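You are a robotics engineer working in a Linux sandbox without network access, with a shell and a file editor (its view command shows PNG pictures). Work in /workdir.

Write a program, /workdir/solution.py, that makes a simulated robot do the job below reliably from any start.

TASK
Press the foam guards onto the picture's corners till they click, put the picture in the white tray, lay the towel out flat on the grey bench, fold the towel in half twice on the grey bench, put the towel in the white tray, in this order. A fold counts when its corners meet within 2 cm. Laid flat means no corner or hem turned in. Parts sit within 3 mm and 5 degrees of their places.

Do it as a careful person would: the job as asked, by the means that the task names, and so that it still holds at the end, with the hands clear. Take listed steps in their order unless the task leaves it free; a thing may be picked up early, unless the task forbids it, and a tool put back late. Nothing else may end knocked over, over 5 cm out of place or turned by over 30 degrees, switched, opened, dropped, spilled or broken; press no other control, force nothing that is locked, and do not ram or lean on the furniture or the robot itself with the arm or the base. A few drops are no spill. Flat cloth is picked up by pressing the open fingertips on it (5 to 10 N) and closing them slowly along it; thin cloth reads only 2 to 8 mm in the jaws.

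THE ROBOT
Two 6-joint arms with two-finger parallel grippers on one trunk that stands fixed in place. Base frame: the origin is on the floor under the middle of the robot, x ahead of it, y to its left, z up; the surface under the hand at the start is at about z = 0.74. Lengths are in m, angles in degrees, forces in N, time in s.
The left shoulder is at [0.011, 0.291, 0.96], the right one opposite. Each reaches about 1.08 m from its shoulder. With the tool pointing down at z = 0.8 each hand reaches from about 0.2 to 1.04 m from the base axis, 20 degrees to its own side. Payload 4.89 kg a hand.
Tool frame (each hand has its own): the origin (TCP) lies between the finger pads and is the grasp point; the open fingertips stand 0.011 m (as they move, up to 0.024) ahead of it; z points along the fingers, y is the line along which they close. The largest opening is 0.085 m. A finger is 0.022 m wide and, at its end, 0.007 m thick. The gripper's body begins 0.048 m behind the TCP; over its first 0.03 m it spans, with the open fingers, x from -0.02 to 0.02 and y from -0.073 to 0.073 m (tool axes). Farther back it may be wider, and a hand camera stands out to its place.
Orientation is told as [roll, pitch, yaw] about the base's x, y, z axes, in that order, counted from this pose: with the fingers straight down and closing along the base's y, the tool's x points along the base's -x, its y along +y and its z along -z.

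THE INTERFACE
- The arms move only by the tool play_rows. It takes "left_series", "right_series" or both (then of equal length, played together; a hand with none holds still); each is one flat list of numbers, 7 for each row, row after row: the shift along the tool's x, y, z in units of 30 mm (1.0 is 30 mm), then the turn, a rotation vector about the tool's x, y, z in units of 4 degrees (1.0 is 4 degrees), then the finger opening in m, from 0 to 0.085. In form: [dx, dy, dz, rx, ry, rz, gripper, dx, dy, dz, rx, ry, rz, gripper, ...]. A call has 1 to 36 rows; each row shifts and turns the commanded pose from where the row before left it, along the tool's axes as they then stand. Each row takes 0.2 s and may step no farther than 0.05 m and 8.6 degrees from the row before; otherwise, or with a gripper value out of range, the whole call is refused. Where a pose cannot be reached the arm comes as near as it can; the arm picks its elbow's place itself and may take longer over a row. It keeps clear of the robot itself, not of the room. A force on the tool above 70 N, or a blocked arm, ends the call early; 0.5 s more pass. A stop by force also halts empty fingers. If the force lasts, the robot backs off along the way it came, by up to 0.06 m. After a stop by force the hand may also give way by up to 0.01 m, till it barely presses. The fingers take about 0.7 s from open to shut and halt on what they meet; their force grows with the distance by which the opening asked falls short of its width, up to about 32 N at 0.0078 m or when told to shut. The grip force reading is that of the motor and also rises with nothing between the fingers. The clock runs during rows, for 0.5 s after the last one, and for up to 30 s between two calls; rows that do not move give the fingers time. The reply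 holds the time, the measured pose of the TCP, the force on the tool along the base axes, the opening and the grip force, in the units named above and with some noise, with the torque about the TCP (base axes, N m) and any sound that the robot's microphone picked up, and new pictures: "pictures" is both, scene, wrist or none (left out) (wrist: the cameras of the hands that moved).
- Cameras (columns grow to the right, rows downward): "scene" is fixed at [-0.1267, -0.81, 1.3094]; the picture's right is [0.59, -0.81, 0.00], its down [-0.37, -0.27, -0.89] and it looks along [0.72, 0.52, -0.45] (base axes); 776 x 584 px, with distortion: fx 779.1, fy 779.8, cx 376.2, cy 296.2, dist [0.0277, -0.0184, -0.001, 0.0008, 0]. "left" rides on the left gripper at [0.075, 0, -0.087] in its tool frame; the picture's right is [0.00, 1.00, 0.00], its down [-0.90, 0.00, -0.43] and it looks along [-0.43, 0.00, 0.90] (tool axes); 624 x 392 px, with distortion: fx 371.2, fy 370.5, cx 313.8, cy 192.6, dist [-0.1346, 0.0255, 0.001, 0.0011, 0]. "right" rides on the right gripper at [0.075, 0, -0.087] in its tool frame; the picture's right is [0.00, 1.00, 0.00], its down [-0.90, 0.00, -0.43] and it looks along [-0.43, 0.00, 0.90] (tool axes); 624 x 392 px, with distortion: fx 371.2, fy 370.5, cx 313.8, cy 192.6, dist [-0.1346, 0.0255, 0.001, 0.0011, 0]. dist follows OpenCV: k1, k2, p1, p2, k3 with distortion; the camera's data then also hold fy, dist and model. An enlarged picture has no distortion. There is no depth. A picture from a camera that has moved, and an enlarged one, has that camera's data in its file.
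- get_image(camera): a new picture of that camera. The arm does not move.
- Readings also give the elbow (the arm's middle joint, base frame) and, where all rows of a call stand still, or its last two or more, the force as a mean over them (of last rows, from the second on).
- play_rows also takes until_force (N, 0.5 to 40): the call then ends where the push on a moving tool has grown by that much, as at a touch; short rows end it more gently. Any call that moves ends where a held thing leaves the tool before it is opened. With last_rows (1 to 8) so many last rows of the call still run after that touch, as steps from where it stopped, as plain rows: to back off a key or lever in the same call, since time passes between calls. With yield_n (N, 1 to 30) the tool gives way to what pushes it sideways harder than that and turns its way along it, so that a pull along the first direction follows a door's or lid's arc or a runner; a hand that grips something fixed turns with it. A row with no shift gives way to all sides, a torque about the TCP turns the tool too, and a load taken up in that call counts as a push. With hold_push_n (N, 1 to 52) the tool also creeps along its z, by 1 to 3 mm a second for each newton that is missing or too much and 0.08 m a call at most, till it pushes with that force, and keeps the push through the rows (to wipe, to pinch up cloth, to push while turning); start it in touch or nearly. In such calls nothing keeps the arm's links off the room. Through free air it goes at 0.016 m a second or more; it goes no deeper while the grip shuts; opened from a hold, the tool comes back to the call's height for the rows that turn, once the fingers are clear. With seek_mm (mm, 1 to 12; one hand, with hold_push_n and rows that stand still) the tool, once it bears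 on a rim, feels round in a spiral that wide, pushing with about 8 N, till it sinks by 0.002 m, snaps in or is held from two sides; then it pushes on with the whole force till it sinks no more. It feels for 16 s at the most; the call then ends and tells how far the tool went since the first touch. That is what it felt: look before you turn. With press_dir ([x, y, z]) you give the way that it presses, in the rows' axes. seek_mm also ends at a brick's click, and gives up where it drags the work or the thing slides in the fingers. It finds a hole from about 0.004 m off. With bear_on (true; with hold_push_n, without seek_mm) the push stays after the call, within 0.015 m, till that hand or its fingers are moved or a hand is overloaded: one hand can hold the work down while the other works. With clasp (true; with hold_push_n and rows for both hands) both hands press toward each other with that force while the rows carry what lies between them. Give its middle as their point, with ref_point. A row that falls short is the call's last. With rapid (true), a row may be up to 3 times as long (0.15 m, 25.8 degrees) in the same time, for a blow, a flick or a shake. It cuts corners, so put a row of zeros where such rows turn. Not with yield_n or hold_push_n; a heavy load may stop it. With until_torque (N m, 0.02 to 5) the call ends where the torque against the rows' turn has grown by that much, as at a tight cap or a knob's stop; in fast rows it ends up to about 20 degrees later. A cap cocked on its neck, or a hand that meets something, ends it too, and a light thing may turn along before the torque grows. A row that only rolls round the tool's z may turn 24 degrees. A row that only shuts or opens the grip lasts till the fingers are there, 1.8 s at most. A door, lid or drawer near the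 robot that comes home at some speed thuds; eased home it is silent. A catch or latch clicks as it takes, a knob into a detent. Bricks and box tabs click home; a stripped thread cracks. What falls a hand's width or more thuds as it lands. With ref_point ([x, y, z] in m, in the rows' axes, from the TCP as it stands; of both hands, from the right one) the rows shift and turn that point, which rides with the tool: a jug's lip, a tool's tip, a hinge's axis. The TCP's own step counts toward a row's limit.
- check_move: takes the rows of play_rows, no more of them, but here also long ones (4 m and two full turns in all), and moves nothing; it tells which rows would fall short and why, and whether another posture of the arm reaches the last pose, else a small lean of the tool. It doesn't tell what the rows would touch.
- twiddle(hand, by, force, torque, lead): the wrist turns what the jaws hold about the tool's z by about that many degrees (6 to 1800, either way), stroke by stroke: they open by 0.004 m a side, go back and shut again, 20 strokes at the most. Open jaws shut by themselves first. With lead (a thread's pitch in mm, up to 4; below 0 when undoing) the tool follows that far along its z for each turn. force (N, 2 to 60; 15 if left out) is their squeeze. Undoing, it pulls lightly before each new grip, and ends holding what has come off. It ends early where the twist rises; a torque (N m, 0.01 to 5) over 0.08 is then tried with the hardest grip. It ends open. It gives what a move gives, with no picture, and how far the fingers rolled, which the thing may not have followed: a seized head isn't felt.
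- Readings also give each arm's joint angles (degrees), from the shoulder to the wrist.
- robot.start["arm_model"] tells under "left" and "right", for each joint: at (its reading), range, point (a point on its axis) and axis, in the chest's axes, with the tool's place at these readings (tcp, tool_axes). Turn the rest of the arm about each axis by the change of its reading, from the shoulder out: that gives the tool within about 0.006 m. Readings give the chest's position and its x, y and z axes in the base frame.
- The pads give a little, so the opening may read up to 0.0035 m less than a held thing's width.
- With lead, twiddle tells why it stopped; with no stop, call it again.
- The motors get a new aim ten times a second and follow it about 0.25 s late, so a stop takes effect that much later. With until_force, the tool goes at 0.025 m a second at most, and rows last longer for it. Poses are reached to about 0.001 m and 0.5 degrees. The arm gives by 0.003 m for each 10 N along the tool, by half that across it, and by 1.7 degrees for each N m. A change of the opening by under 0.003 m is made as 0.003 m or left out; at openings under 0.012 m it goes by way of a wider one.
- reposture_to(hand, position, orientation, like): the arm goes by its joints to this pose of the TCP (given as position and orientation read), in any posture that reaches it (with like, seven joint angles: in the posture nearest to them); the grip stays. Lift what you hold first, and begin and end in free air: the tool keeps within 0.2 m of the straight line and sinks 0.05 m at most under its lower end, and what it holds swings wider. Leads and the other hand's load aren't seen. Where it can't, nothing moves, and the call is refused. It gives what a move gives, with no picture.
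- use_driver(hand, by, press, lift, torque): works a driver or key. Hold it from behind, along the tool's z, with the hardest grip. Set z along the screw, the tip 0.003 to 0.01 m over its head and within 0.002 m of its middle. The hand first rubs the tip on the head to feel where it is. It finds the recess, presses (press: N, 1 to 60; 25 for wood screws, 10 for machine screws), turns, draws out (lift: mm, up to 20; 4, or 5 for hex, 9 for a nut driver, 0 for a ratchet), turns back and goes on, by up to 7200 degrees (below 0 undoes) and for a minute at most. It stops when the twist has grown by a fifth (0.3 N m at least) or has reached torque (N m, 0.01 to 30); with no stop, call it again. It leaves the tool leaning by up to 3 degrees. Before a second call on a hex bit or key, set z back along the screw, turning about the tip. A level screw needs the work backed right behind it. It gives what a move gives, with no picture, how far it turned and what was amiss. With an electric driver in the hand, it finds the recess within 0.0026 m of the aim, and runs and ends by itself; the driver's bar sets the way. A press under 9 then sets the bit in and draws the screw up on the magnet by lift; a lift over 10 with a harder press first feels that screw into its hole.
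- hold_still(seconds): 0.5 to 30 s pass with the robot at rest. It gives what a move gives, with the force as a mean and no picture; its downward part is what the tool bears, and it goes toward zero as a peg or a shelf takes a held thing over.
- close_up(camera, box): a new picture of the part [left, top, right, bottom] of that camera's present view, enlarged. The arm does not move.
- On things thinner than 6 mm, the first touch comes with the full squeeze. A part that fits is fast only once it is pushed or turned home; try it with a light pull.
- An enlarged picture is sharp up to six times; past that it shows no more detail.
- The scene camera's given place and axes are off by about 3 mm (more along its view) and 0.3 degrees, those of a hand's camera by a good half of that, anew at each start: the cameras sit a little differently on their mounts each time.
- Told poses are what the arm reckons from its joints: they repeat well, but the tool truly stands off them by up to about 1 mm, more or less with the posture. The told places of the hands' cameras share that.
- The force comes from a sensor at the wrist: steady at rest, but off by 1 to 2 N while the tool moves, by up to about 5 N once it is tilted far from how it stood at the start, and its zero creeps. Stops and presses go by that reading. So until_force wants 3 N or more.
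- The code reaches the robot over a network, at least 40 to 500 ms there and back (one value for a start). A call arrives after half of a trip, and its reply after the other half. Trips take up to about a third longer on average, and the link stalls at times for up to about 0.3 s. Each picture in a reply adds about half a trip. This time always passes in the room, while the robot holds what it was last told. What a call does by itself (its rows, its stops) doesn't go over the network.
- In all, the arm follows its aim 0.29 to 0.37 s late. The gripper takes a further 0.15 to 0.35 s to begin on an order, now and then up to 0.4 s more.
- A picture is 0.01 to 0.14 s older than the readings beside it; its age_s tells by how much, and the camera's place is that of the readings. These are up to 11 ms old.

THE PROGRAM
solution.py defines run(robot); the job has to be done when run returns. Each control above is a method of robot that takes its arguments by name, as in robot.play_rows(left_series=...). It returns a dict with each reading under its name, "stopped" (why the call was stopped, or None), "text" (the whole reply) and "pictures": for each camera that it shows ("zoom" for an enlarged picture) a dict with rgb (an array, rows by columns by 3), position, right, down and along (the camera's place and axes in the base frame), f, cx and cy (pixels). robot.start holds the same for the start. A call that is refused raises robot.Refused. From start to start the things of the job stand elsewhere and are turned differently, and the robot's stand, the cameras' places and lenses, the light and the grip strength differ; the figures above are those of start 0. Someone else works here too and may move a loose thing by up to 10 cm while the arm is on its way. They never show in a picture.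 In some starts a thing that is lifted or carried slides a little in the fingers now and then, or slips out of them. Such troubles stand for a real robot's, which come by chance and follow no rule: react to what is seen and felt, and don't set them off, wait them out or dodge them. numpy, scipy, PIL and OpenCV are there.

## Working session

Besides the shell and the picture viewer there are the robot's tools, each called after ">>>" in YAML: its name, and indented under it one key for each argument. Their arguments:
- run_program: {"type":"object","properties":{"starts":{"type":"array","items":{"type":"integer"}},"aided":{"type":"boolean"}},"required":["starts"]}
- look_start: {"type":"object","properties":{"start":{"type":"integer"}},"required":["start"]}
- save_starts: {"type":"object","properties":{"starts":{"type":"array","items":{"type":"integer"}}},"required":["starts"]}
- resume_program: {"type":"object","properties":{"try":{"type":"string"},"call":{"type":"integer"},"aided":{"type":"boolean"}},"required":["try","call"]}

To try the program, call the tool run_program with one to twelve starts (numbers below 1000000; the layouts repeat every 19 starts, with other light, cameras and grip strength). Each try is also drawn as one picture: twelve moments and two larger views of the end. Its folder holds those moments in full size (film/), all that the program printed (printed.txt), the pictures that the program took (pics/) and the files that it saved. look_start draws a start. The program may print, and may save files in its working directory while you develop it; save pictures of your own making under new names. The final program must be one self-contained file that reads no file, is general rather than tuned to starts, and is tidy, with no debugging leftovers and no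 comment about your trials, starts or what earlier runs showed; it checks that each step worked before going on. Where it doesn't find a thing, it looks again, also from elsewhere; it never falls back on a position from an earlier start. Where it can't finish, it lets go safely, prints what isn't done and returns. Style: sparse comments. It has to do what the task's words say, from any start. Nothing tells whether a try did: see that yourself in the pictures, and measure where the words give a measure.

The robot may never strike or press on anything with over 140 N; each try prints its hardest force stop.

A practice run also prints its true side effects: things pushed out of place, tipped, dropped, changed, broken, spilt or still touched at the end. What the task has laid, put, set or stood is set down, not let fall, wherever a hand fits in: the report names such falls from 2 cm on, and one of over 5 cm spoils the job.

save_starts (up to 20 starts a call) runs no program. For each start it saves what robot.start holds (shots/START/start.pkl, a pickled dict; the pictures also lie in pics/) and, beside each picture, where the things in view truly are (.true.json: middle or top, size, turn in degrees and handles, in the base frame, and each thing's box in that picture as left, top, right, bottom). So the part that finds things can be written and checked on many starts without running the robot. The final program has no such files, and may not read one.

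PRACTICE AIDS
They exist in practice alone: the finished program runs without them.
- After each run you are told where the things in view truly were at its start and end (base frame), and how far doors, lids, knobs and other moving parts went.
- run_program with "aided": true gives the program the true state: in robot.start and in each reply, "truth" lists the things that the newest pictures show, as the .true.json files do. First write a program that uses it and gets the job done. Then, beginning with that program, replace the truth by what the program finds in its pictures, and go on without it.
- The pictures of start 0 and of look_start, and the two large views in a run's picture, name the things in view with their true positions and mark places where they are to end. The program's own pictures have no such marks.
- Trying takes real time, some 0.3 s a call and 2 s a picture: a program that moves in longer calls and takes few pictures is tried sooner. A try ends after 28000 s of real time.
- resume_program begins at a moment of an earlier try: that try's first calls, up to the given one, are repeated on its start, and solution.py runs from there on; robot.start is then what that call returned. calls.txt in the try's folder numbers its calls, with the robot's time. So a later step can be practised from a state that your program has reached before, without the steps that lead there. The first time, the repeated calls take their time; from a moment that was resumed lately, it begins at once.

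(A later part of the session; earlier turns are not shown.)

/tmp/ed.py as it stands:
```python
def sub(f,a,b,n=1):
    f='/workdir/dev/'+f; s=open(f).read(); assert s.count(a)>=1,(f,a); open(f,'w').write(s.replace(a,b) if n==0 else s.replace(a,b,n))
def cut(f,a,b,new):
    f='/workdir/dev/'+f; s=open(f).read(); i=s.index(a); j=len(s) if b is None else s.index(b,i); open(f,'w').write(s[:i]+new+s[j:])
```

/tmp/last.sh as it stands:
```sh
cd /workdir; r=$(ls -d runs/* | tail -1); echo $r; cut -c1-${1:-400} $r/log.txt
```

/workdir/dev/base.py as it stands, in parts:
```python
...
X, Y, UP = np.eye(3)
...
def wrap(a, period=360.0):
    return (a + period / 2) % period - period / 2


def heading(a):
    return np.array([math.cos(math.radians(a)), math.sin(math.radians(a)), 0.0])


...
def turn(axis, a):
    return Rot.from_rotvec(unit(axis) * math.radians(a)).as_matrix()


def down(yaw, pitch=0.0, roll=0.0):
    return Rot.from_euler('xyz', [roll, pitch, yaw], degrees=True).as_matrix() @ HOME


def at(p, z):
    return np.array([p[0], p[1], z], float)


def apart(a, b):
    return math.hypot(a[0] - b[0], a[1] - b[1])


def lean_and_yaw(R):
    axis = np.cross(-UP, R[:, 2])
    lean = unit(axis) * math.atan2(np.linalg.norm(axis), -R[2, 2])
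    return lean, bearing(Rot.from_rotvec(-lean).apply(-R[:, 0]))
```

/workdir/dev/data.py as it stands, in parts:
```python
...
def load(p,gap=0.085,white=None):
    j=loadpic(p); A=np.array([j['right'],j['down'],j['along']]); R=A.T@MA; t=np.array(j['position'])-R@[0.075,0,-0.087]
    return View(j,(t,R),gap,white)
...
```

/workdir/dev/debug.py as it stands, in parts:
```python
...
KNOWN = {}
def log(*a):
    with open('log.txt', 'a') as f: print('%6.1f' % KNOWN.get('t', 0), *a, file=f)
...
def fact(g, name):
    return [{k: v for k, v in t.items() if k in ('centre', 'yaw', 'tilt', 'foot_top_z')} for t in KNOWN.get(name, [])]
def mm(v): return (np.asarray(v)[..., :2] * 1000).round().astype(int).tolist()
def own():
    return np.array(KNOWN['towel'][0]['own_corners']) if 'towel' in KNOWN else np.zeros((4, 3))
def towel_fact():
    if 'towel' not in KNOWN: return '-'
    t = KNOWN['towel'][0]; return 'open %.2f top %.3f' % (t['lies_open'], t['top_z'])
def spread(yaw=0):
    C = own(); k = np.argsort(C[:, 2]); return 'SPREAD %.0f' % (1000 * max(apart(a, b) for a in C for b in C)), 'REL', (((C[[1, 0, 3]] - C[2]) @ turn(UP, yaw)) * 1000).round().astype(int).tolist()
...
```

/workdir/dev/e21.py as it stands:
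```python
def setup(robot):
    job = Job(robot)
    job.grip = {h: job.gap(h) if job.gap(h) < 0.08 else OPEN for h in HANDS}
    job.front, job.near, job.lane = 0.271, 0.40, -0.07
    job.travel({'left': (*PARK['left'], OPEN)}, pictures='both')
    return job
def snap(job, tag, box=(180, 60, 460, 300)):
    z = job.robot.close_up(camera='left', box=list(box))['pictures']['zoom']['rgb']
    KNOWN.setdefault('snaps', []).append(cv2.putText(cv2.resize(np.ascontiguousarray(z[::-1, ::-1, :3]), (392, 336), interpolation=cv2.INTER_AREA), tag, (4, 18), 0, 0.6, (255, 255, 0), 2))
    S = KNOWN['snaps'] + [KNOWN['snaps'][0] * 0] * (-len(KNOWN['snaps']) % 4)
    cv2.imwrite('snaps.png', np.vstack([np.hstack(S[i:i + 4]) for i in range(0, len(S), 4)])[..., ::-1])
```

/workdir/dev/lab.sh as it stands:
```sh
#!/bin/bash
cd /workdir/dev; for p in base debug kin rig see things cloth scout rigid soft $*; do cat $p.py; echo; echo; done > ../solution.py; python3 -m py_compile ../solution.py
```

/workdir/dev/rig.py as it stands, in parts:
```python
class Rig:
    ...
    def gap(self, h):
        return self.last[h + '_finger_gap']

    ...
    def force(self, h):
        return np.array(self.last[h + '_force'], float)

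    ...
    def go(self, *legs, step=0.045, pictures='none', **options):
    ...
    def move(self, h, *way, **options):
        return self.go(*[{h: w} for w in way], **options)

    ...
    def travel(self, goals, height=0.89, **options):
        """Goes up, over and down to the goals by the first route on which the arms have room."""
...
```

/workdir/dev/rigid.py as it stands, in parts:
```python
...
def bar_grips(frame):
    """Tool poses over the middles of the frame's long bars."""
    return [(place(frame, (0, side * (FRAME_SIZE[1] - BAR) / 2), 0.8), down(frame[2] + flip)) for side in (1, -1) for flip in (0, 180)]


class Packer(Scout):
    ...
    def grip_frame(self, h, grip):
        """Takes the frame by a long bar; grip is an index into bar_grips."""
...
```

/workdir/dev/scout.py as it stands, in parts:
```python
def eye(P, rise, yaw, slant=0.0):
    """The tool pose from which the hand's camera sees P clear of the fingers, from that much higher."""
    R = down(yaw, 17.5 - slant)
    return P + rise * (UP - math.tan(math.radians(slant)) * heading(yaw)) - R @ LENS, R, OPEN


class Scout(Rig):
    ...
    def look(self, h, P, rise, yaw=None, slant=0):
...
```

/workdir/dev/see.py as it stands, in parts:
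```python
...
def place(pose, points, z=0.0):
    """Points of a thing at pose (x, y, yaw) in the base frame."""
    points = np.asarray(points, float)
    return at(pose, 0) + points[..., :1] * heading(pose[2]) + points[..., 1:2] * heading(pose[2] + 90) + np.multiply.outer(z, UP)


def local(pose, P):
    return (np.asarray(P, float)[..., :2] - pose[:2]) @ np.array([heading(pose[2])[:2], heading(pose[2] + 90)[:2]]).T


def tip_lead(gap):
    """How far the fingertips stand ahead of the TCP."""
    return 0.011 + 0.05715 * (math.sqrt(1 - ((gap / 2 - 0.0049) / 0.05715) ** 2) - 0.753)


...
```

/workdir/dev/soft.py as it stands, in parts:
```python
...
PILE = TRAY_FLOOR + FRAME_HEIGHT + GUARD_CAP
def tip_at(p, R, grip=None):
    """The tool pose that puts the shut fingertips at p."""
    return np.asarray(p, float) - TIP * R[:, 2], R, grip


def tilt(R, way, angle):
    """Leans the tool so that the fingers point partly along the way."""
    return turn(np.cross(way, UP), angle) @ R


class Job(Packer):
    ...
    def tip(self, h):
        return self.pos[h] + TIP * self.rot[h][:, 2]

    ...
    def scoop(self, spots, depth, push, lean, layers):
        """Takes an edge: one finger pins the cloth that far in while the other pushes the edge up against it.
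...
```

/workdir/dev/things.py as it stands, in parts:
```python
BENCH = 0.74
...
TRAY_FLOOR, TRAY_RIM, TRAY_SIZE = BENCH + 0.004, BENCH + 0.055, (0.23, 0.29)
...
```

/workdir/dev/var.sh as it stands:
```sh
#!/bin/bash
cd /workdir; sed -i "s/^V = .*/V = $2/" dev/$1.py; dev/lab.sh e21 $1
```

```bash
bash /tmp/last.sh; cp $(ls -d /workdir/runs/* | tail -1)/snaps.png /workdir/pics/s.png
```

```text
runs/047_start16
 401.6 before [[1, 1], [5, 6], [9, -1]] [2 1 0 3]
 416.5 scoop [(0.0147, 0.746)]
 417.5 scoop 0.0147 [[-17, 7, 0], [-20, 6, -9], [-24, -1, -30], [-18, -6, -28]] [ 0.  -0.5  7.6]
 420.6 lean 0.0127 [[-16, 6, 4], [-19, 6, -7], [-23, -2, -29], [-17, -5, -27]] [ 1. -2.  1.]
 422.6   ! 10 right hand out of reach, approached as far as the arm can: row 1 (row 1: the arm would meet the robot's body; short by 0.002 m and 3.0 degrees)
 423.6 open 0.0213 [[-16, 11, 3], [-19, 10, -7], [-24, -3, -29], [-17, -9, -27]] [ 1.1 -1.6  0.6]
 425.3   ! 12 right hand out of reach, approached as far as the arm can: row 2 (row 2: the arm would meet the robot's body; short by 0.004 m and 0.0 degrees)
 426.3 adv 0.046 [[-15, 17, -1], [-21, 15, -11], [-26, -1, -32], [-17, -11, -32]] [ 1.6 -1.8  2.6]
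 428.4   ! 14 right hand out of reach, approached as far as the arm can: row 1 (row 1: the arm would meet the robot's body; short by 0.031 m and 2.0 degrees)
 429.4 shut 0.0405 [[-14, 15, 0], [-21, 15, -10], [-26, 0, -32], [-17, -9, -32]] [ 1.  -1.5  3.4]
 432.5 up 0.0065 [[-23, 68, 8], [-12, 2, -9], [-13, 0, -8], [-4, -1, -6]] [ 1.  -1.1  0.4]
 436.8 hang 0.006 [[0, 79, 226], [-14, 1, -10], [-15, 0, -9], [-6, -2, -6]]
 444.7 hang 0.006 [[5, 80, 225], [-14, 1, -10], [-15, 0, -9], [-6, -2, -6]]
```

View /workdir/pics/s.png

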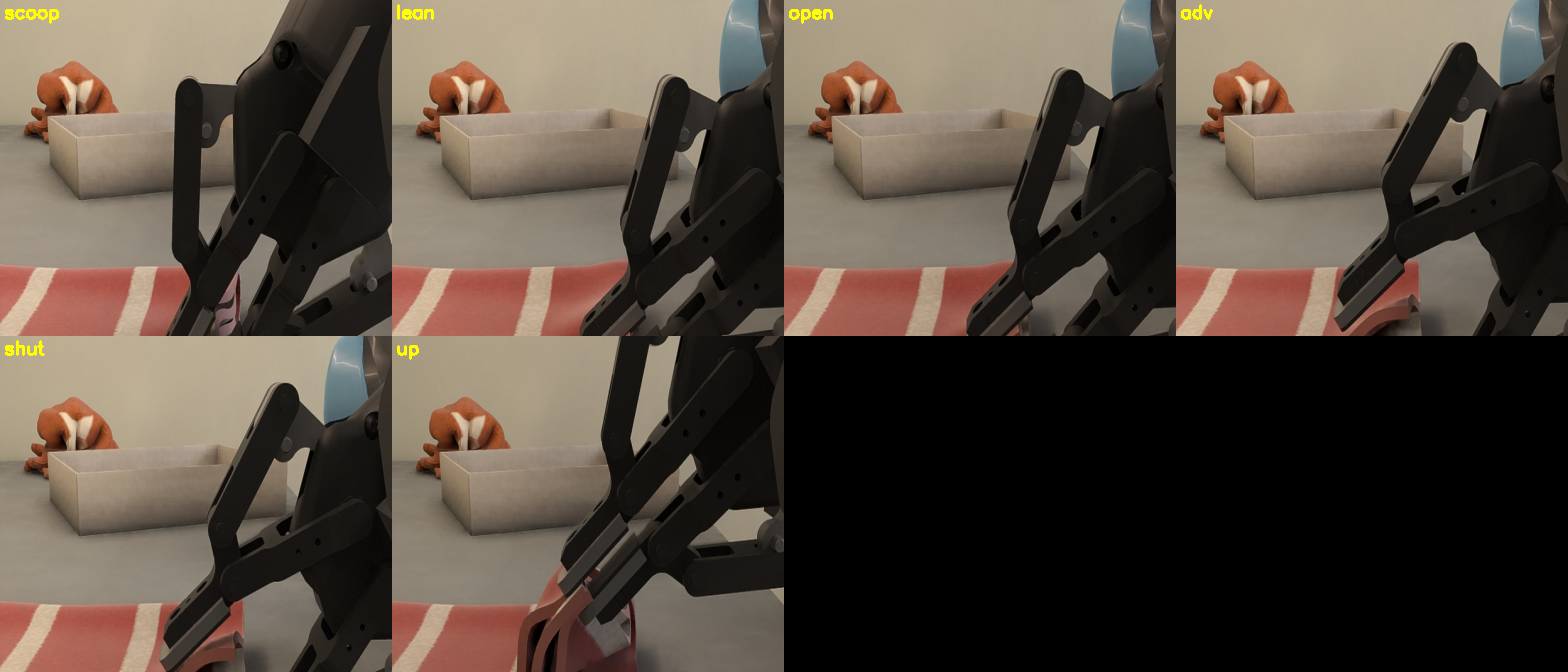

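```bash
cd /workdir; cat > dev/e27.py <<'E'
def jaw(p, R0, way, lean, opening):
    R = tilt(R0, way, lean)
    s, c = math.sin(math.radians(lean)), math.cos(math.radians(lean))
    return np.asarray(p, float) + (way * c + UP * s) * opening / 2 - tip_lead(opening) * R[:, 2], R
def run(robot):
    job = setup(robot); h = 'right'
    side, depth, seq = V
    job.look(h, (0.5, job.lane, 0.75), 0.35, 0)
    C = own(); c = np.array([C[:, 0].min(), C[:, 1].max(), BENCH]); along = X
    order = np.argsort(C[:, 2]); log('before', ((C[order] - c) * 1000).round().astype(int).tolist())
    R = down(90)
    job.travel({'left': eye(c + 0.02 * X + 0.02 * UP, 0.07, -90, 73)})
    def shot(tag):
        job.go({'left': ()}, pictures='wrist'); snap(job, tag, (222, 62, 402, 216)); log(tag, job.gap(h), ((own()[order] - c)[:, ::2] * 1000).round().astype(int).tolist(), job.force(h))
    def pose(lx, lz, ux, uz):
        d = np.array([ux - lx, uz - lz]) / 1000; w = np.hypot(*d); lean = math.degrees(math.atan2(d[1], d[0]))
        return (*jaw(c - side * Y + lx / 1000 * along + lz / 1000 * UP, R, along, lean, w), min(w, 0.085))
    p, S, w = pose(*seq[0]); job.travel({h: (p + 0.05 * UP, S, w)}); job.move(h, (p,), (), (), step=0.01); shot('down')
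    for a, b in zip(seq, seq[1:]):
        n = max(2, int(np.abs(np.array(b) - a).max() / 3.5))
        P = [pose(*(np.array(a) + (np.array(b) - a) * t)) for t in np.linspace(0, 1, n + 1)]
        job.move(h, *[(p, S, ask[2]) for (p, S, _), ask in zip(P, P[1:] + P[-1:])], ())
        shot(str(b))
V = (0.016, 0.038, [(-8, 3, 45, 11), (4, 3, 45, 11), (10, 3, 45, 11), (12, 12, 45, 12), (18, 20, 45, 14), (22, 3, 45, 14), (32, 4, 45, 12)])
E
dev/lab.sh e21 e27
```

```text
(no output)
```

>>> resume_program:
  try: "044_start16"
  call: 125
  aided: true

```text
start 16: the program ran to its end; ended at 442 s after 25 calls; force stops 0; side effects: hand towel is still touched; picture: runs/048_start16/film.png
truly, at the start (base frame, m): corner guard middle [0.379, -0.089, 0.763], turned -4.0 degrees; corner guard middle [0.384, -0.013, 0.763], turned -4.0 degrees; corner guard middle [0.479, -0.095, 0.763], turned -4.0 degrees; corner guard middle [0.484, -0.02, 0.763], turned -4.0 degrees; picture middle [0.442, 0.111, 0.764], turned -4.0 degrees; white tray top [0.478, -0.543, 0.744], turned -68.0 degrees; towel middle [0.503, -0.222, 0.76], its own corners [[0.477, -0.264, 0.743], [0.588, -0.299, 0.744], [0.503, -0.093, 0.783], [0.355, -0.272, 0.743]], 30% lying open; grey bench top [0.67, -0.27, 0.74], turned -90.0 degrees; picture board middle [0.437, 0.033, 0.749], turned -4.0 degrees; white tray middle [0.478, -0.543, 0.767], turned -68.0 degrees
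truly, at the end (base frame, m): corner guard middle [0.521, -0.471, 0.763], turned -158.0 degrees; corner guard middle [0.556, -0.557, 0.763], turned 111.0 degrees; corner guard middle [0.397, -0.522, 0.763], turned -68.0 degrees; corner guard middle [0.433, -0.608, 0.763], turned 22.0 degrees; picture middle [0.477, -0.54, 0.754], turned -158.0 degrees; white tray top [0.478, -0.543, 0.744], turned -68.0 degrees; towel middle [0.5, -0.01, 0.752], its own corners [[0.417, 0.065, 0.77], [0.429, 0.055, 0.747], [0.405, 0.06, 0.743], [0.419, 0.058, 0.775]], 26% lying open; grey bench top [0.67, -0.27, 0.74], turned -90.0 degrees; picture board middle [0.438, 0.285, 0.749], turned -5.0 degrees
```

```bash
bash /tmp/last.sh; cp $(ls -d /workdir/runs/* | tail -1)/snaps.png /workdir/pics/s.png
```

```text
runs/048_start16
 401.6 before [[0, -6, 3], [1, -5, 9], [5, 0, 15], [9, -7, 26]]
 413.6 down 0.054 [[0, 3], [1, 9], [8, 19], [12, 24]] [ 0.5 -0.4  2.5]
 416.9 (4, 3, 45, 11) 0.0415 [[6, 3], [6, 10], [11, 23], [16, 27]] [-0.5 -0.9  3.5]
 420.4 (10, 3, 45, 11) 0.0355 [[11, 3], [11, 11], [17, 32], [22, 35]] [-0.7 -1.6  3.6]
 428.8 (12, 12, 45, 12) 0.0333 [[1, 3], [15, 20], [26, 37], [30, 38]] [-0.3  0.   2.2]
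 432.3 (18, 20, 45, 14) 0.0272 [[0, 3], [22, 27], [37, 41], [41, 42]] [-0.1 -0.6  1.1]
 437.6 (22, 3, 45, 14) 0.0255 [[-2, 3], [25, 7], [18, 33], [22, 37]] [ 0.5 -1.   4.1]
 441.1 (32, 4, 45, 12) 0.0155 [[8, 3], [32, 7], [20, 30], [22, 35]] [ 0.  -1.5  4.8]
```

View /workdir/pics/s.png

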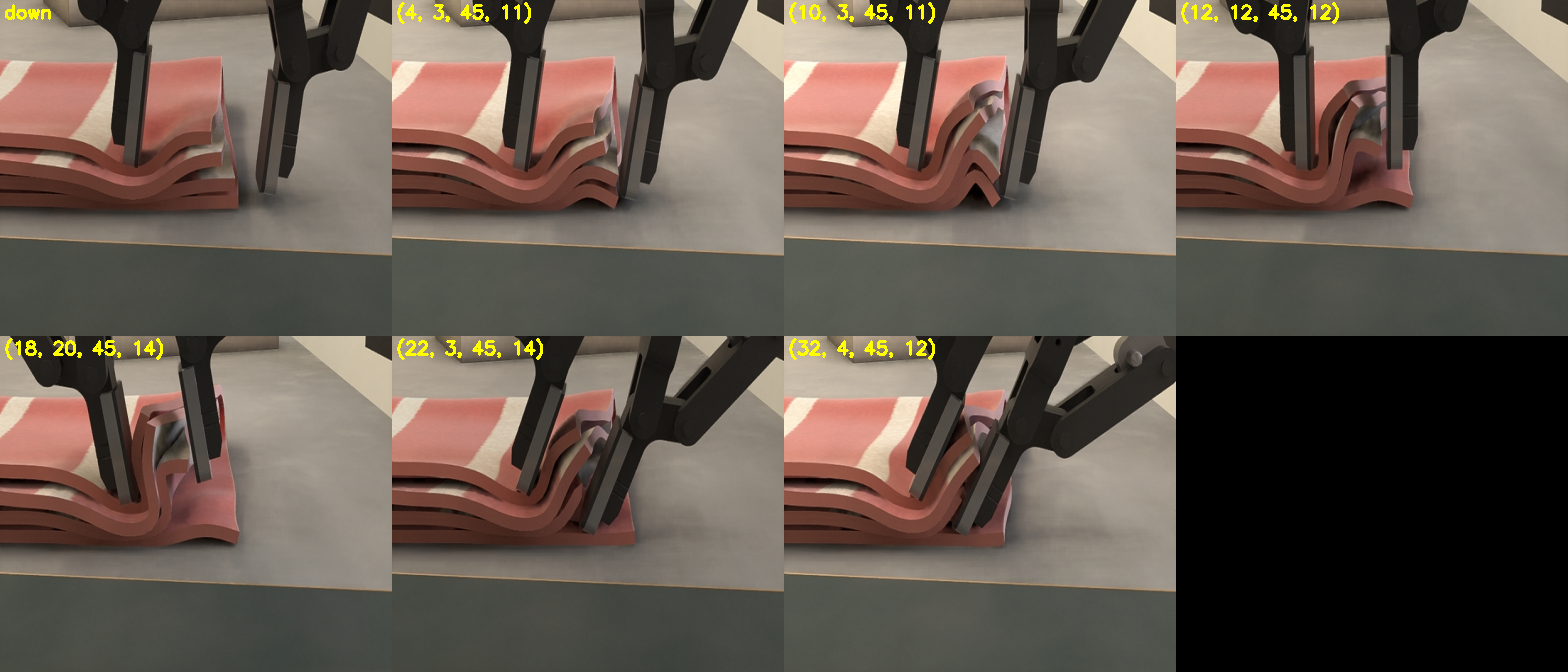

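```bash
cd /workdir; dev/var.sh e27 "(0.022, 0.038, [(-8, 0.5, 50, 10), (4, 0.5, 50, 10), (6, 6, 50, 11), (10, 14, 50, 12), (17, 22, 50, 14), (24, 22, 50, 14), (32, 8, 50, 14)])"
```

```text
(no output)
```

>>> resume_program:
  try: "044_start16"
  call: 125
  aided: true

```text
start 16: the program ran to its end; ended at 437 s after 25 calls; force stops 0; side effects: hand towel is still touched; picture: runs/049_start16/film.png
truly, at the start (base frame, m): corner guard middle [0.379, -0.089, 0.763], turned -4.0 degrees; corner guard middle [0.384, -0.013, 0.763], turned -4.0 degrees; corner guard middle [0.479, -0.095, 0.763], turned -4.0 degrees; corner guard middle [0.484, -0.02, 0.763], turned -4.0 degrees; picture middle [0.442, 0.111, 0.764], turned -4.0 degrees; white tray top [0.478, -0.543, 0.744], turned -68.0 degrees; towel middle [0.503, -0.222, 0.76], its own corners [[0.477, -0.264, 0.743], [0.588, -0.299, 0.744], [0.503, -0.093, 0.783], [0.355, -0.272, 0.743]], 30% lying open; grey bench top [0.67, -0.27, 0.74], turned -90.0 degrees; picture board middle [0.437, 0.033, 0.749], turned -4.0 degrees; white tray middle [0.478, -0.543, 0.767], turned -68.0 degrees
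truly, at the end (base frame, m): corner guard middle [0.521, -0.471, 0.763], turned -158.0 degrees; corner guard middle [0.556, -0.557, 0.763], turned 111.0 degrees; corner guard middle [0.397, -0.522, 0.763], turned -68.0 degrees; corner guard middle [0.433, -0.608, 0.763], turned 22.0 degrees; picture middle [0.477, -0.54, 0.754], turned -158.0 degrees; white tray top [0.478, -0.543, 0.744], turned -68.0 degrees; towel middle [0.502, -0.009, 0.752], its own corners [[0.429, 0.066, 0.775], [0.435, 0.061, 0.757], [0.43, 0.06, 0.751], [0.43, 0.056, 0.78]], 25% lying open; grey bench top [0.67, -0.27, 0.74], turned -90.0 degrees; picture board middle [0.438, 0.285, 0.749], turned -5.0 degrees
```

```bash
bash /tmp/last.sh; cp $(ls -d /workdir/runs/* | tail -1)/snaps.png /workdir/pics/s.png
```

```text
runs/049_start16
 401.6 before [[0, -6, 3], [1, -5, 9], [5, 0, 15], [9, -7, 26]]
 413.6 down 0.0592 [[1, 3], [2, 9], [8, 16], [11, 22]] [-0.2 -1.2  4.6]
 417.3 (4, 0.5, 50, 10) 0.0467 [[7, 3], [5, 9], [9, 17], [12, 22]] [-0.6 -0.2  4. ]
 421.4 (6, 6, 50, 11) 0.0445 [[9, 8], [8, 15], [9, 21], [14, 26]] [-0.9 -0.6  3.4]
 424.8 (10, 14, 50, 12) 0.0393 [[13, 16], [16, 25], [15, 34], [20, 37]] [-0.7 -1.   3.1]
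 428.3 (17, 22, 50, 14) 0.0333 [[21, 24], [29, 30], [28, 46], [33, 47]] [-1.  -0.1  0.5]
 431.8 (24, 22, 50, 14) 0.0272 [[27, 24], [35, 29], [38, 46], [46, 47]] [-2.1 -0.5  2.2]
 436.4 (32, 8, 50, 14) 0.0192 [[33, 11], [38, 17], [32, 35], [33, 40]] [0.5 0.2 3.1]
```

View /workdir/pics/s.png

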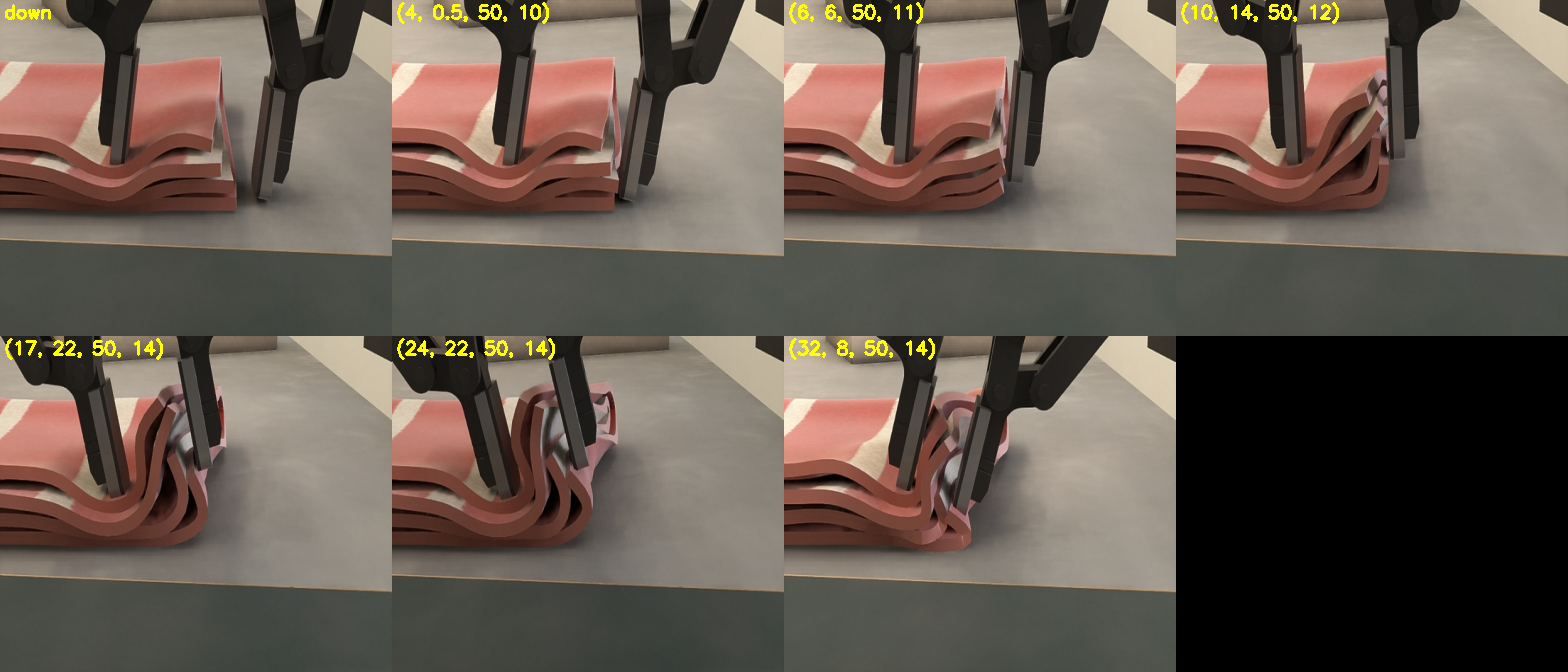

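```bash
cd /workdir; cat > dev/e28.py <<'E'
def run(robot):
    job = setup(robot); h = 'right'
    side, swing, depth, phi, drag, b0, b1, zend, film = V
    job.look(h, (0.5, -0.45, 0.75), 0.45, 0)
    t = KNOWN['white tray'][0]; job.tray = np.array([*t['centre'][:2], t['yaw']])
    t = KNOWN['picture'][0]; job.frame = np.array([*t['centre'][:2], t['yaw']])
    job.look(h, (0.5, 0, 0.75), 0.45, 0)
    C = own(); order = np.argsort(C[:, 2]); c = np.array([C[:, 0].min(), C[:, 1].max(), BENCH])
    a = C[order[1:]] - C[order[0]]
    rel = lambda: ((own()[order] - job.tip(h)) @ job.rot[h] * 1000).round().astype(int).tolist()
    e, d = heading(-swing), heading(-phi)
    g = -side * Y + depth * e
    L = (np.array([0.207, -0.148, 0]) - g) @ d
    plans = []
    for flip, yaw in itertools.product((90, -90), job.frame[2] + np.array([0, 180])):
        R = down(-swing + flip); spin = turn(UP, yaw)
        hold = lambda b, R=R: tilt(tilt(R, e, 90), d, -b)
        G = place((*job.frame[:2], yaw), np.array([-0.088, 0.066]) + g[:2])
        way = [tip_at(at(G + s * spin @ d, PILE + z), spin @ hold(b)) for s, z, b in ((L + drag, L + 0.08, b0), (L + drag, L + 0.02, b0), (L + drag - 0.015, L - 0.015, b0), (drag + 0.03, zend + 0.03, (b0 + 3 * b1) / 4), (drag * 0.5 + 0.01, zend + 0.005, b1), (0.004, zend, b1))]
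        lift = [tip_at(at(c + g + s * d, z), hold(b)) for s, z, b in ((0.015, 0.79, 57), (0.13, 0.92, b0), (0.17, 0.78 + L + 0.06, b0))]
        plans.append((min(job.ease(h, *way, *lift, (c, tilt(R, e, 33))), 0.01) - 1e-5 * abs(wrap(yaw)), R, way, lift, yaw))
    ease, R, way, lift, yaw = max(plans, key=lambda p: p[0])
    def shot(tag):
        if film: job.go({'left': ()}, pictures='wrist'); snap(job, tag, (152, 0, 472, 274))
    job.scoop({h: (c - side * Y, -e, R)}, depth, 8, 10, 4)
    job.move(h, *lift, step=0.025, pictures='wrist')
    log('lifted', job.gap(h), rel())
    job.move(h, way[0], (), step=0.025)
    if film: job.travel({'left': eye(at(job.tray, 0.84), 0.2, -70, 62)}); shot('hang')
    if film: job.move(h, *way[1:4], step=0.02); shot('half')
    job.move(h, *way[4 if film else 1:], step=0.02, pictures='wrist')
    log('down', job.gap(h), rel()); shot('down')
    p = job.pos[h] - 0.06 * job.rot[h][:, 2]
    job.move(h, (None, None, 0.04), (), (), (p,), (at(p, 0.95),), step=0.025); shot('free')
    job.look(h, at(job.tray, 0.78), 0.26, yaw)
    C = own(); D = (C[order[1:]] - C[order[0]]) @ turn(UP, yaw)
    log('V', V, 'ease %.3f' % ease, round(yaw), 'DELTA', mm(D - a), spread()[0], 'c', mm(local((*job.frame[:2], yaw), C[order[0]])), (C[order, 2] * 1000).round(), towel_fact())
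V = (0.02, 0, 0.06, 30, 0.02, 75, 50, 0.035, 1)
E
dev/lab.sh e21 e28
```

```text
(no output)
```

>>> resume_program:
  try: "044_start16"
  call: 125
  aided: true

```text
start 16: the program ran to its end; ended at 454 s after 21 calls; force stops 0; side effects: none; picture: runs/050_start16/film.png
truly, at the start (base frame, m): corner guard middle [0.379, -0.089, 0.763], turned -4.0 degrees; corner guard middle [0.384, -0.013, 0.763], turned -4.0 degrees; corner guard middle [0.479, -0.095, 0.763], turned -4.0 degrees; corner guard middle [0.484, -0.02, 0.763], turned -4.0 degrees; picture middle [0.442, 0.111, 0.764], turned -4.0 degrees; white tray top [0.478, -0.543, 0.744], turned -68.0 degrees; towel middle [0.503, -0.222, 0.76], its own corners [[0.477, -0.264, 0.743], [0.588, -0.299, 0.744], [0.503, -0.093, 0.783], [0.355, -0.272, 0.743]], 30% lying open; grey bench top [0.67, -0.27, 0.74], turned -90.0 degrees; picture board middle [0.437, 0.033, 0.749], turned -4.0 degrees; white tray middle [0.478, -0.543, 0.767], turned -68.0 degrees
truly, at the end (base frame, m): corner guard middle [0.521, -0.471, 0.763], turned -158.0 degrees; corner guard middle [0.556, -0.557, 0.763], turned 111.0 degrees; corner guard middle [0.397, -0.522, 0.763], turned -68.0 degrees; corner guard middle [0.433, -0.608, 0.763], turned 22.0 degrees; picture middle [0.477, -0.54, 0.754], turned -158.0 degrees; white tray top [0.478, -0.543, 0.744], turned -68.0 degrees; towel middle [0.44, -0.548, 0.778], its own corners [[0.56, -0.575, 0.792], [0.559, -0.575, 0.782], [0.557, -0.579, 0.777], [0.555, -0.563, 0.794]], 23% lying open; grey bench top [0.67, -0.27, 0.74], turned -90.0 degrees; white tray middle [0.478, -0.543, 0.767], turned -68.0 degrees; orange t-shirt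 middle [0.671, -0.87, 0.772], its own corners (two of the hem, then the upper outer ends) [[0.586, -0.885, 0.742], [0.663, -0.867, 0.741], [0.719, -0.969, 0.741], [0.614, -0.796, 0.741]], the middle of its top edge [0.761, -0.898, 0.742], 20% lying open; picture board middle [0.438, 0.285, 0.749], turned -5.0 degrees
```

```bash
bash /tmp/last.sh; cp $(ls -d /workdir/runs/* | tail -1)/snaps.png /workdir/pics/s.png
```

```text
runs/050_start16
 418.1 scoop [(0.014, 0.7466)]
 422.3 lifted 0.0125 [[-14, 6, 2], [-15, 5, -8], [-17, 0, -36], [-11, 1, -43]]
 441.9 down 0.012 [[-17, 5, 4], [-19, 4, -7], [-13, 2, -38], [-3, -1, -44]]
 453.5 V (0.02, 0, 0.06, 30, 0.02, 75, 50, 0.035, 1) ease 0.008 -158 DELTA [[-4, -4], [-9, -9], [-13, -15]] SPREAD 16 c [-60, 66] [777. 782. 792. 794.] open 0.23 top 0.800
```

View /workdir/pics/s.png

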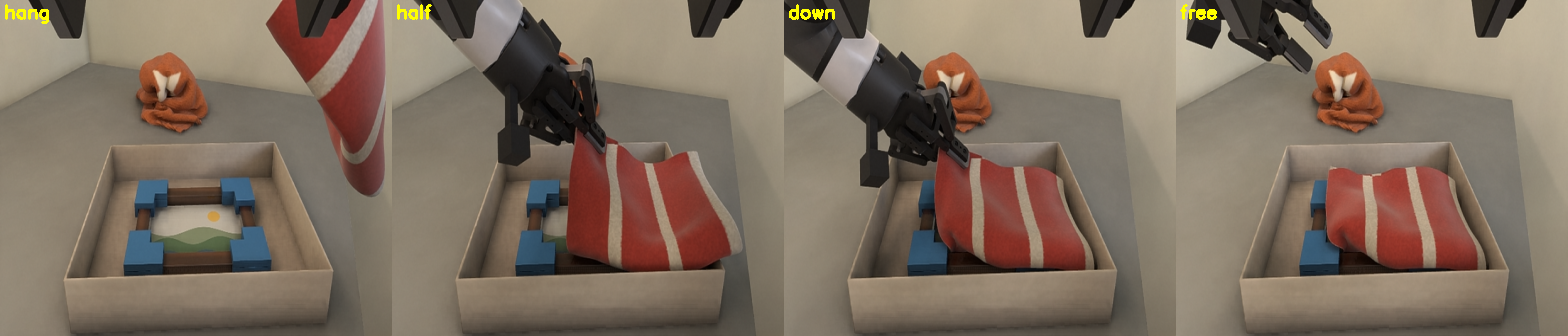

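```bash
cd /workdir; python3 - <<'E'
exec(open('/tmp/ed.py').read())
sub('e28.py',"    side, swing, depth, phi, drag, b0, b1, zend, film = V","    side, swing, depth, phi, drag, b0, b1, zend, pinz, film = V")
sub('e28.py',"np.array([-0.088, 0.066])","np.array([-0.09, 0.072])")
sub('e28.py',"(0.004, zend, b1))]\n","(0.004, zend, b1))]\n        S = spin @ tilt(R, e, 4); E = spin @ e\n        undo = [(at(G, PILE + pinz) - E * w / 2 - tip_lead(w) * S[:, 2], S) for w in np.linspace(0.012, depth + 0.012, 9)]\n")
sub('e28.py',"*way, *lift,","*way, *lift, *undo,")
sub('e28.py',"R, way, lift, yaw))","R, way, lift, undo, yaw))")
sub('e28.py',"ease, R, way, lift, yaw = max","ease, R, way, lift, undo, yaw = max")
cut('e28.py',"    log('down'","    job.look(h, at(job.tray, 0.78)","""    job.move(h, undo[0], (), step=0.01, pictures='wrist')
    log('down', job.gap(h), rel(), job.force(h)); shot('down')
    W = np.linspace(0.012, depth + 0.012, 9)
    job.move(h, *[(*p, w) for p, w in zip(undo, [*W[1:], W[-1]])], ()); shot('open')
    job.move(h, (job.pos[h] + 0.03 * UP,), (at(job.pos[h], 0.95),), step=0.02); shot('free')
""")
sub('e28.py',"shot('hang')","pass")
E
dev/var.sh e28 "(0.02, 0, 0.06, 30, 0.015, 75, 55, 0.035, 0.004, 1)"
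```

```text
(no output)
```

>>> resume_program:
  try: "044_start16"
  call: 125
  aided: true

```text
start 16: the program ran to its end; ended at 459 s after 23 calls; force stops 0; side effects: none; picture: runs/051_start16/film.png
truly, at the start (base frame, m): corner guard middle [0.379, -0.089, 0.763], turned -4.0 degrees; corner guard middle [0.384, -0.013, 0.763], turned -4.0 degrees; corner guard middle [0.479, -0.095, 0.763], turned -4.0 degrees; corner guard middle [0.484, -0.02, 0.763], turned -4.0 degrees; picture middle [0.442, 0.111, 0.764], turned -4.0 degrees; white tray top [0.478, -0.543, 0.744], turned -68.0 degrees; towel middle [0.503, -0.222, 0.76], its own corners [[0.477, -0.264, 0.743], [0.588, -0.299, 0.744], [0.503, -0.093, 0.783], [0.355, -0.272, 0.743]], 30% lying open; grey bench top [0.67, -0.27, 0.74], turned -90.0 degrees; picture board middle [0.437, 0.033, 0.749], turned -4.0 degrees; white tray middle [0.478, -0.543, 0.767], turned -68.0 degrees
truly, at the end (base frame, m): corner guard middle [0.521, -0.471, 0.763], turned -158.0 degrees; corner guard middle [0.557, -0.557, 0.763], turned 111.0 degrees; corner guard middle [0.398, -0.522, 0.763], turned -68.0 degrees; picture middle [0.477, -0.54, 0.754], turned -158.0 degrees; white tray top [0.478, -0.543, 0.744], turned -68.0 degrees; towel middle [0.453, -0.555, 0.779], its own corners [[0.568, -0.583, 0.796], [0.56, -0.584, 0.776], [0.545, -0.587, 0.778], [0.563, -0.573, 0.8]], 23% lying open; grey bench top [0.67, -0.27, 0.74], turned -90.0 degrees; white tray middle [0.478, -0.543, 0.767], turned -68.0 degrees; orange t-shirt middle [0.671, -0.87, 0.772], its own corners (two of the hem, then the upper outer ends) [[0.586, -0.885, 0.742], [0.663, -0.867,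 0.741], [0.719, -0.969, 0.741], [0.614, -0.796, 0.741]], the middle of its top edge [0.761, -0.898, 0.742], 20% lying open; picture board middle [0.438, 0.285, 0.749], turned -5.0 degrees
```

```bash
bash /tmp/last.sh; cp $(ls -d /workdir/runs/* | tail -1)/snaps.png /workdir/pics/s.png
```

```text
runs/051_start16
 417.3 scoop [(0.0135, 0.746)]
 421.5 lifted 0.012 [[-15, 5, 3], [-16, 5, -7], [-17, 0, -35], [-10, 2, -41]]
 442.0 down 0.0112 [[-19, 3, 2], [-18, 3, -9], [-15, 2, -41], [-6, -3, -45]] [-0.5  0.   4.5]
 458.3 V (0.02, 0, 0.06, 30, 0.015, 75, 55, 0.035, 0.004, 1) ease 0.008 -158 DELTA [[-16, 2], [-28, -1], [-31, -5]] SPREAD 23 c [-45, 69] [778. 776. 796. 800.] open 0.23 top 0.805
```

View /workdir/pics/s.png

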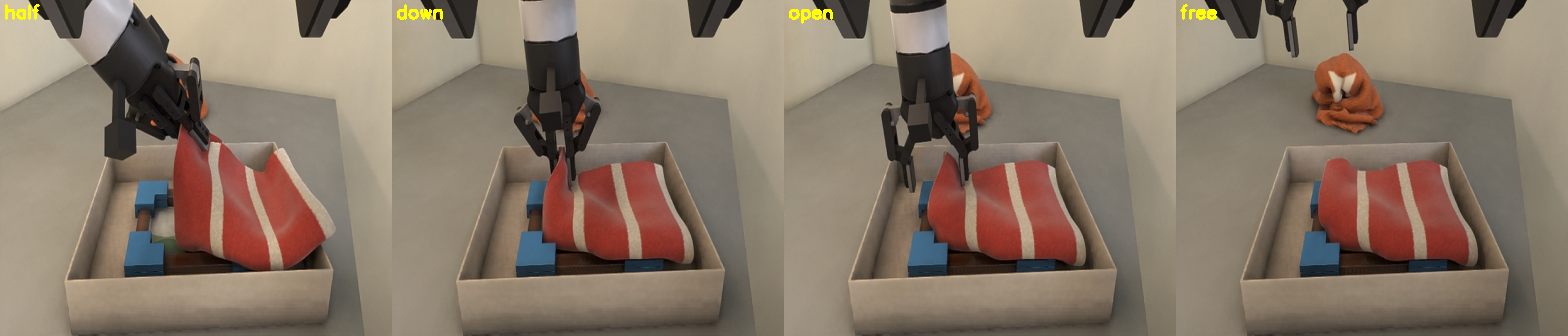

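```bash
cd /workdir; cat > dev/e29.py <<'E'
def run(robot):
    job = setup(robot); h = 'right'
    job.look(h, (0.5, -0.45, 0.75), 0.45, 0)
    t = KNOWN['white tray'][0]; job.tray = np.array([*t['centre'][:2], t['yaw']])
    t = KNOWN['picture'][0]; job.frame = np.array([*t['centre'][:2], t['yaw']])
    job.board = np.array([0.45, 0.3, 0])
    goal = np.array([*place(job.tray, (0, 0.063 * V))[:2], job.tray[2]])
    plans = []
    for grip, flip in itertools.product(range(4), (0, 180)):
        a, b = bar_grips(job.frame)[grip], bar_grips(goal + (0, 0, flip))[grip]
        plans.append((apart(b[0], job.tray) - 20 * min(job.ease(h, a, b), 0) + 1e-4 * abs(wrap(lean_and_yaw(b[1])[1])), grip, flip))
    _, grip, flip = min(plans)
    log(job.grip_frame(h, grip)); z = job.pos[h][2]
    p, R = bar_grips(goal + (0, 0, flip))[grip]
    job.move(h, (job.pos[h] + 0.08 * UP,), (at(p, z + 0.08), R), step=0.03)
    job.move(h, (at(p, z - 0.003),), until_force=5)
    job.move(h, (None, None, 0.034), (), (at(p, 0.9),))
    job.look(h, (0.5, -0.45, 0.75), 0.45, 0)
    log(fact(job, 'picture'), job.tray)
V = 1
E
dev/lab.sh e21 e29; python3 - <<'E'
import json,glob
for s in range(19):
    for f in glob.glob(f'/workdir/shots/{s}/pics/*scene*.true.json')+glob.glob(f'/workdir/shots/{s}/*scene*.true.json'):
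        T=json.load(open(f)); T=T if isinstance(T,list) else T.get('things',T)
        t=[t for t in T if t['name']=='white tray']
        if t: print(s,t[0].get('centre',t[0].get('top'))[:2],t[0]['yaw'],end=' | ')
E
```

```text
0 [0.565, -0.541] -94.0 | 1 [0.524, -0.553] -101.0 | 2 [0.458, -0.547] -91.0 | 3 [0.612, -0.447] -73.0 | 4 [0.462, -0.509] -82.0 | 5 [0.474, -0.424] -111.0 | 6 [0.483, -0.477] -90.0 | 7 [0.545, -0.604] -88.0 | 8 [0.509, -0.529] -103.0 | 9 [0.516, -0.661] -94.0 | 10 [0.541, -0.507] -82.0 | 11 [0.384, -0.571] -85.0 | 12 [0.453, -0.557] -85.0 | 13 [0.476, -0.569] -107.0 | 14 [0.473, -0.414] -62.0 | 15 [0.398, -0.476] -92.0 | 16 [0.478, -0.543] -68.0 | 17 [0.389, -0.459] -99.0 | 18 [0.473, -0.54] -87.0 | 
```

>>> resume_program:
  try: "044_start16"
  call: 125
  aided: true

```text
start 16: the program ran to its end; ended at 425 s after 10 calls; force stops 0; side effects: none; picture: runs/052_start16/film.png
truly, at the start (base frame, m): corner guard middle [0.379, -0.089, 0.763], turned -4.0 degrees; corner guard middle [0.384, -0.013, 0.763], turned -4.0 degrees; corner guard middle [0.479, -0.095, 0.763], turned -4.0 degrees; corner guard middle [0.484, -0.02, 0.763], turned -4.0 degrees; picture middle [0.442, 0.111, 0.764], turned -4.0 degrees; white tray top [0.478, -0.543, 0.744], turned -68.0 degrees; towel middle [0.503, -0.222, 0.76], its own corners [[0.477, -0.264, 0.743], [0.588, -0.299, 0.744], [0.503, -0.093, 0.783], [0.355, -0.272, 0.743]], 30% lying open; grey bench top [0.67, -0.27, 0.74], turned -90.0 degrees; picture board middle [0.437, 0.033, 0.749], turned -4.0 degrees; white tray middle [0.478, -0.543, 0.767], turned -68.0 degrees
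truly, at the end (base frame, m): corner guard middle [0.605, -0.563, 0.763], turned 112.0 degrees; corner guard middle [0.519, -0.598, 0.763], turned 21.0 degrees; corner guard middle [0.555, -0.439, 0.763], turned -158.0 degrees; corner guard middle [0.468, -0.475, 0.763], turned -68.0 degrees; picture middle [0.537, -0.519, 0.754], turned 112.0 degrees; white tray top [0.478, -0.543, 0.744], turned -68.0 degrees; towel middle [0.5, -0.011, 0.752], its own corners [[0.402, 0.066, 0.755], [0.398, 0.061, 0.749], [0.397, 0.06, 0.743], [0.406, 0.059, 0.766]], 26% lying open; grey bench top [0.67, -0.27, 0.74], turned -90.0 degrees; white tray middle [0.478, -0.543, 0.767], turned -68.0 degrees; picture board middle [0.438, 0.285, 0.749], turned -5.0 degrees
```

```bash
bash /tmp/last.sh; tail -2 $(ls -d /workdir/runs/* | tail -1)/calls.txt | cut -c1-100
```

```text
runs/052_start16
 405.9 bar agree 0.81 (-0.9 2.3 0.5)
 411.3 True
 424.9 [{'centre': [0.537, -0.519, 0.754], 'yaw': 112.0, 'tilt': 0, 'foot_top_z': [0.744, 0.764]}] [  0.478  -0.543 -68.   ]
134 421.9 s play_rows
135 424.9 s play_rows
```

```bash
cd /workdir; cat > dev/e28.py <<'E'
def run(robot):
    job = setup(robot); h = 'right'
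    side, depth, phi, drag, b0, b1, zend, mode, film = V
    job.look(h, (0.5, -0.45, 0.75), 0.45, 0)
    t = KNOWN['white tray'][0]; job.tray = np.array([*t['centre'][:2], t['yaw']])
    t = KNOWN['picture'][0]; job.frame = np.array([*t['centre'][:2], t['yaw']])
    job.look(h, (0.5, 0, 0.75), 0.45, 0)
    yaw = job.tray[2] + 90 * np.sign(local(job.tray, job.frame)[1]); T = (*job.tray[:2], yaw)
    C = own(); order = np.argsort(C[:, 2]); c = np.array([C[:, 0].min(), C[:, 1].max(), BENCH])
    a = C[order[1:]] - C[order[0]]
    rel = lambda: ((own()[order] - job.tip(h)) @ job.rot[h] * 1000).round().astype(int).tolist()
    e, d = X, heading(-phi)
    g = -side * Y + depth * e
    L = (np.array([0.207, -0.148, 0]) - g) @ d
    plans = []
    for flip in (90, -90):
        R = down(flip); spin = turn(UP, yaw)
        hold = lambda b, R=R: tilt(tilt(R, e, 90), d, -b)
        G = place(T, np.array([-0.10, 0.074]) + g[:2])
        zp = zend + TRAY_FLOOR - PILE
        way = [tip_at(at(G + s * spin @ d, PILE + z), spin @ hold(b)) for s, z, b in ((L + drag, L + 0.08, b0), (L + drag, L + 0.02, b0), (L + drag - 0.015, L - 0.015, b0), (drag + 0.03, max(zp, 0.02) + 0.03, (b0 + 3 * b1) / 4), (drag * 0.5 + 0.012, max(zp, 0.02) + 0.005, b1), (0.008, zp, b1))]
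        S = spin @ tilt(R, e, 4); E = spin @ e; W = np.linspace(0.012, depth + 0.012, 9)
        undo = [(at(G, TRAY_FLOOR + mode / 1000) - E * w / 2 - tip_lead(w) * S[:, 2], S) for w in W]
        lift = [tip_at(at(c + g + s * d, z), hold(b)) for s, z, b in ((0.015, 0.79, 57), (0.13, 0.92, b0), (0.17, 0.78 + L + 0.06, b0))]
        plans.append((min(job.ease(h, *way, *lift, *undo, (c, tilt(R, e, 33))), 0.01), R, way, lift, undo))
    ease, R, way, lift, undo = max(plans, key=lambda p: p[0])
    def shot(tag):
        if film: job.go({'left': ()}, pictures='wrist'); snap(job, tag, (192, 20, 432, 226))
    job.scoop({h: (c - side * Y, -e, R)}, depth, 8, 10, 4)
    job.move(h, *lift, step=0.025, pictures='wrist' if film else 'none')
    if film: log('lifted', job.gap(h), rel())
    job.move(h, way[0], (), step=0.025)
    if film: job.travel({'left': eye(at(job.tray, 0.79), 0.24, -70, 50)})
    job.move(h, *way[1:], step=0.02, pictures='wrist')
    log('down', job.gap(h), rel(), job.force(h)); shot('down')
    if mode:
        job.move(h, undo[0], (), step=0.01); shot('low')
        job.move(h, *[(*p, w) for p, w in zip(undo, [*W[1:], W[-1]])], ()); shot('open')
        job.move(h, (job.pos[h] + 0.03 * UP,), (at(job.pos[h], 0.95),), step=0.02)
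    else:
        p = job.pos[h] - 0.06 * job.rot[h][:, 2]
        job.move(h, (None, None, 0.05), (), ()); shot('open')
        job.move(h, (p,), (at(p, 0.95),), step=0.025)
    shot('free')
    job.look(h, at(job.tray, 0.78), 0.26, yaw)
    C = own(); D = (C[order[1:]] - C[order[0]]) @ turn(UP, yaw)
    log('V', V, 'ease %.3f' % ease, round(yaw), 'DELTA', mm(D - a), spread()[0], 'c', mm(local(T, C[order[0]])), (C[order, 2] * 1000).round(), towel_fact())
V = 0
E
dev/var.sh e28 "(0.02, 0.06, 30, 0.015, 75, 60, 0.07, 0, 1)"
```

```text
(no output)
```

>>> resume_program:
  try: "052_start16"
  call: 135
  aided: true

```text
start 16: the program ran to its end; ended at 477 s after 19 calls; force stops 0; side effects: none; picture: runs/053_start16/film.png
truly, at the start (base frame, m): corner guard middle [0.379, -0.089, 0.763], turned -4.0 degrees; corner guard middle [0.384, -0.013, 0.763], turned -4.0 degrees; corner guard middle [0.479, -0.095, 0.763], turned -4.0 degrees; corner guard middle [0.484, -0.02, 0.763], turned -4.0 degrees; picture middle [0.442, 0.111, 0.764], turned -4.0 degrees; white tray top [0.478, -0.543, 0.744], turned -68.0 degrees; towel middle [0.503, -0.222, 0.76], its own corners [[0.477, -0.264, 0.743], [0.588, -0.299, 0.744], [0.503, -0.093, 0.783], [0.355, -0.272, 0.743]], 30% lying open; grey bench top [0.67, -0.27, 0.74], turned -90.0 degrees; picture board middle [0.437, 0.033, 0.749], turned -4.0 degrees; white tray middle [0.478, -0.543, 0.767], turned -68.0 degrees
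truly, at the end (base frame, m): corner guard middle [0.605, -0.563, 0.763], turned 112.0 degrees; corner guard middle [0.519, -0.598, 0.763], turned 21.0 degrees; corner guard middle [0.555, -0.439, 0.763], turned -158.0 degrees; corner guard middle [0.468, -0.475, 0.763], turned -68.0 degrees; picture middle [0.537, -0.519, 0.754], turned 112.0 degrees; white tray top [0.478, -0.543, 0.744], turned -68.0 degrees; towel middle [0.497, -0.538, 0.774], its own corners [[0.384, -0.5, 0.759], [0.384, -0.506, 0.752], [0.386, -0.508, 0.747], [0.387, -0.511, 0.765]], 23% lying open; grey bench top [0.67, -0.27, 0.74], turned -90.0 degrees; white tray middle [0.478, -0.543, 0.767], turned -68.0 degrees; orange t-shirt middle [0.671, -0.87, 0.772], its own corners (two of the hem, then the upper outer ends) [[0.586, -0.885, 0.742], [0.663, -0.867, 0.741], [0.719, -0.969, 0.741], [0.614, -0.796, 0.741]], the middle of its top edge [0.761, -0.898, 0.742], 20% lying open; picture board middle [0.438, 0.285, 0.749], turned -5.0 degrees
```

```bash
bash /tmp/last.sh; cp $(ls -d /workdir/runs/* | tail -1)/snaps.png /workdir/pics/s.png
```

```text
runs/053_start16
 442.2 scoop [(0.014, 0.7467)]
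 446.4 lifted 0.0127 [[-13, 8, 2], [-15, 7, -8], [-18, 5, -38], [-10, 4, -43]]
 462.1 down 0.0125 [[-12, 6, 3], [-15, 4, -8], [-16, 4, -37], [-9, 4, -43]] [ 1.6 -0.6  0.1]
 477.0 V (0.02, 0.06, 30, 0.015, 75, 60, 0.07, 0, 1) ease 0.010 22 DELTA [[-2, 2], [-4, 2], [-9, -2]] SPREAD 11 c [-72, 67] [747. 752. 759. 765.] open 0.23 top 0.799
```

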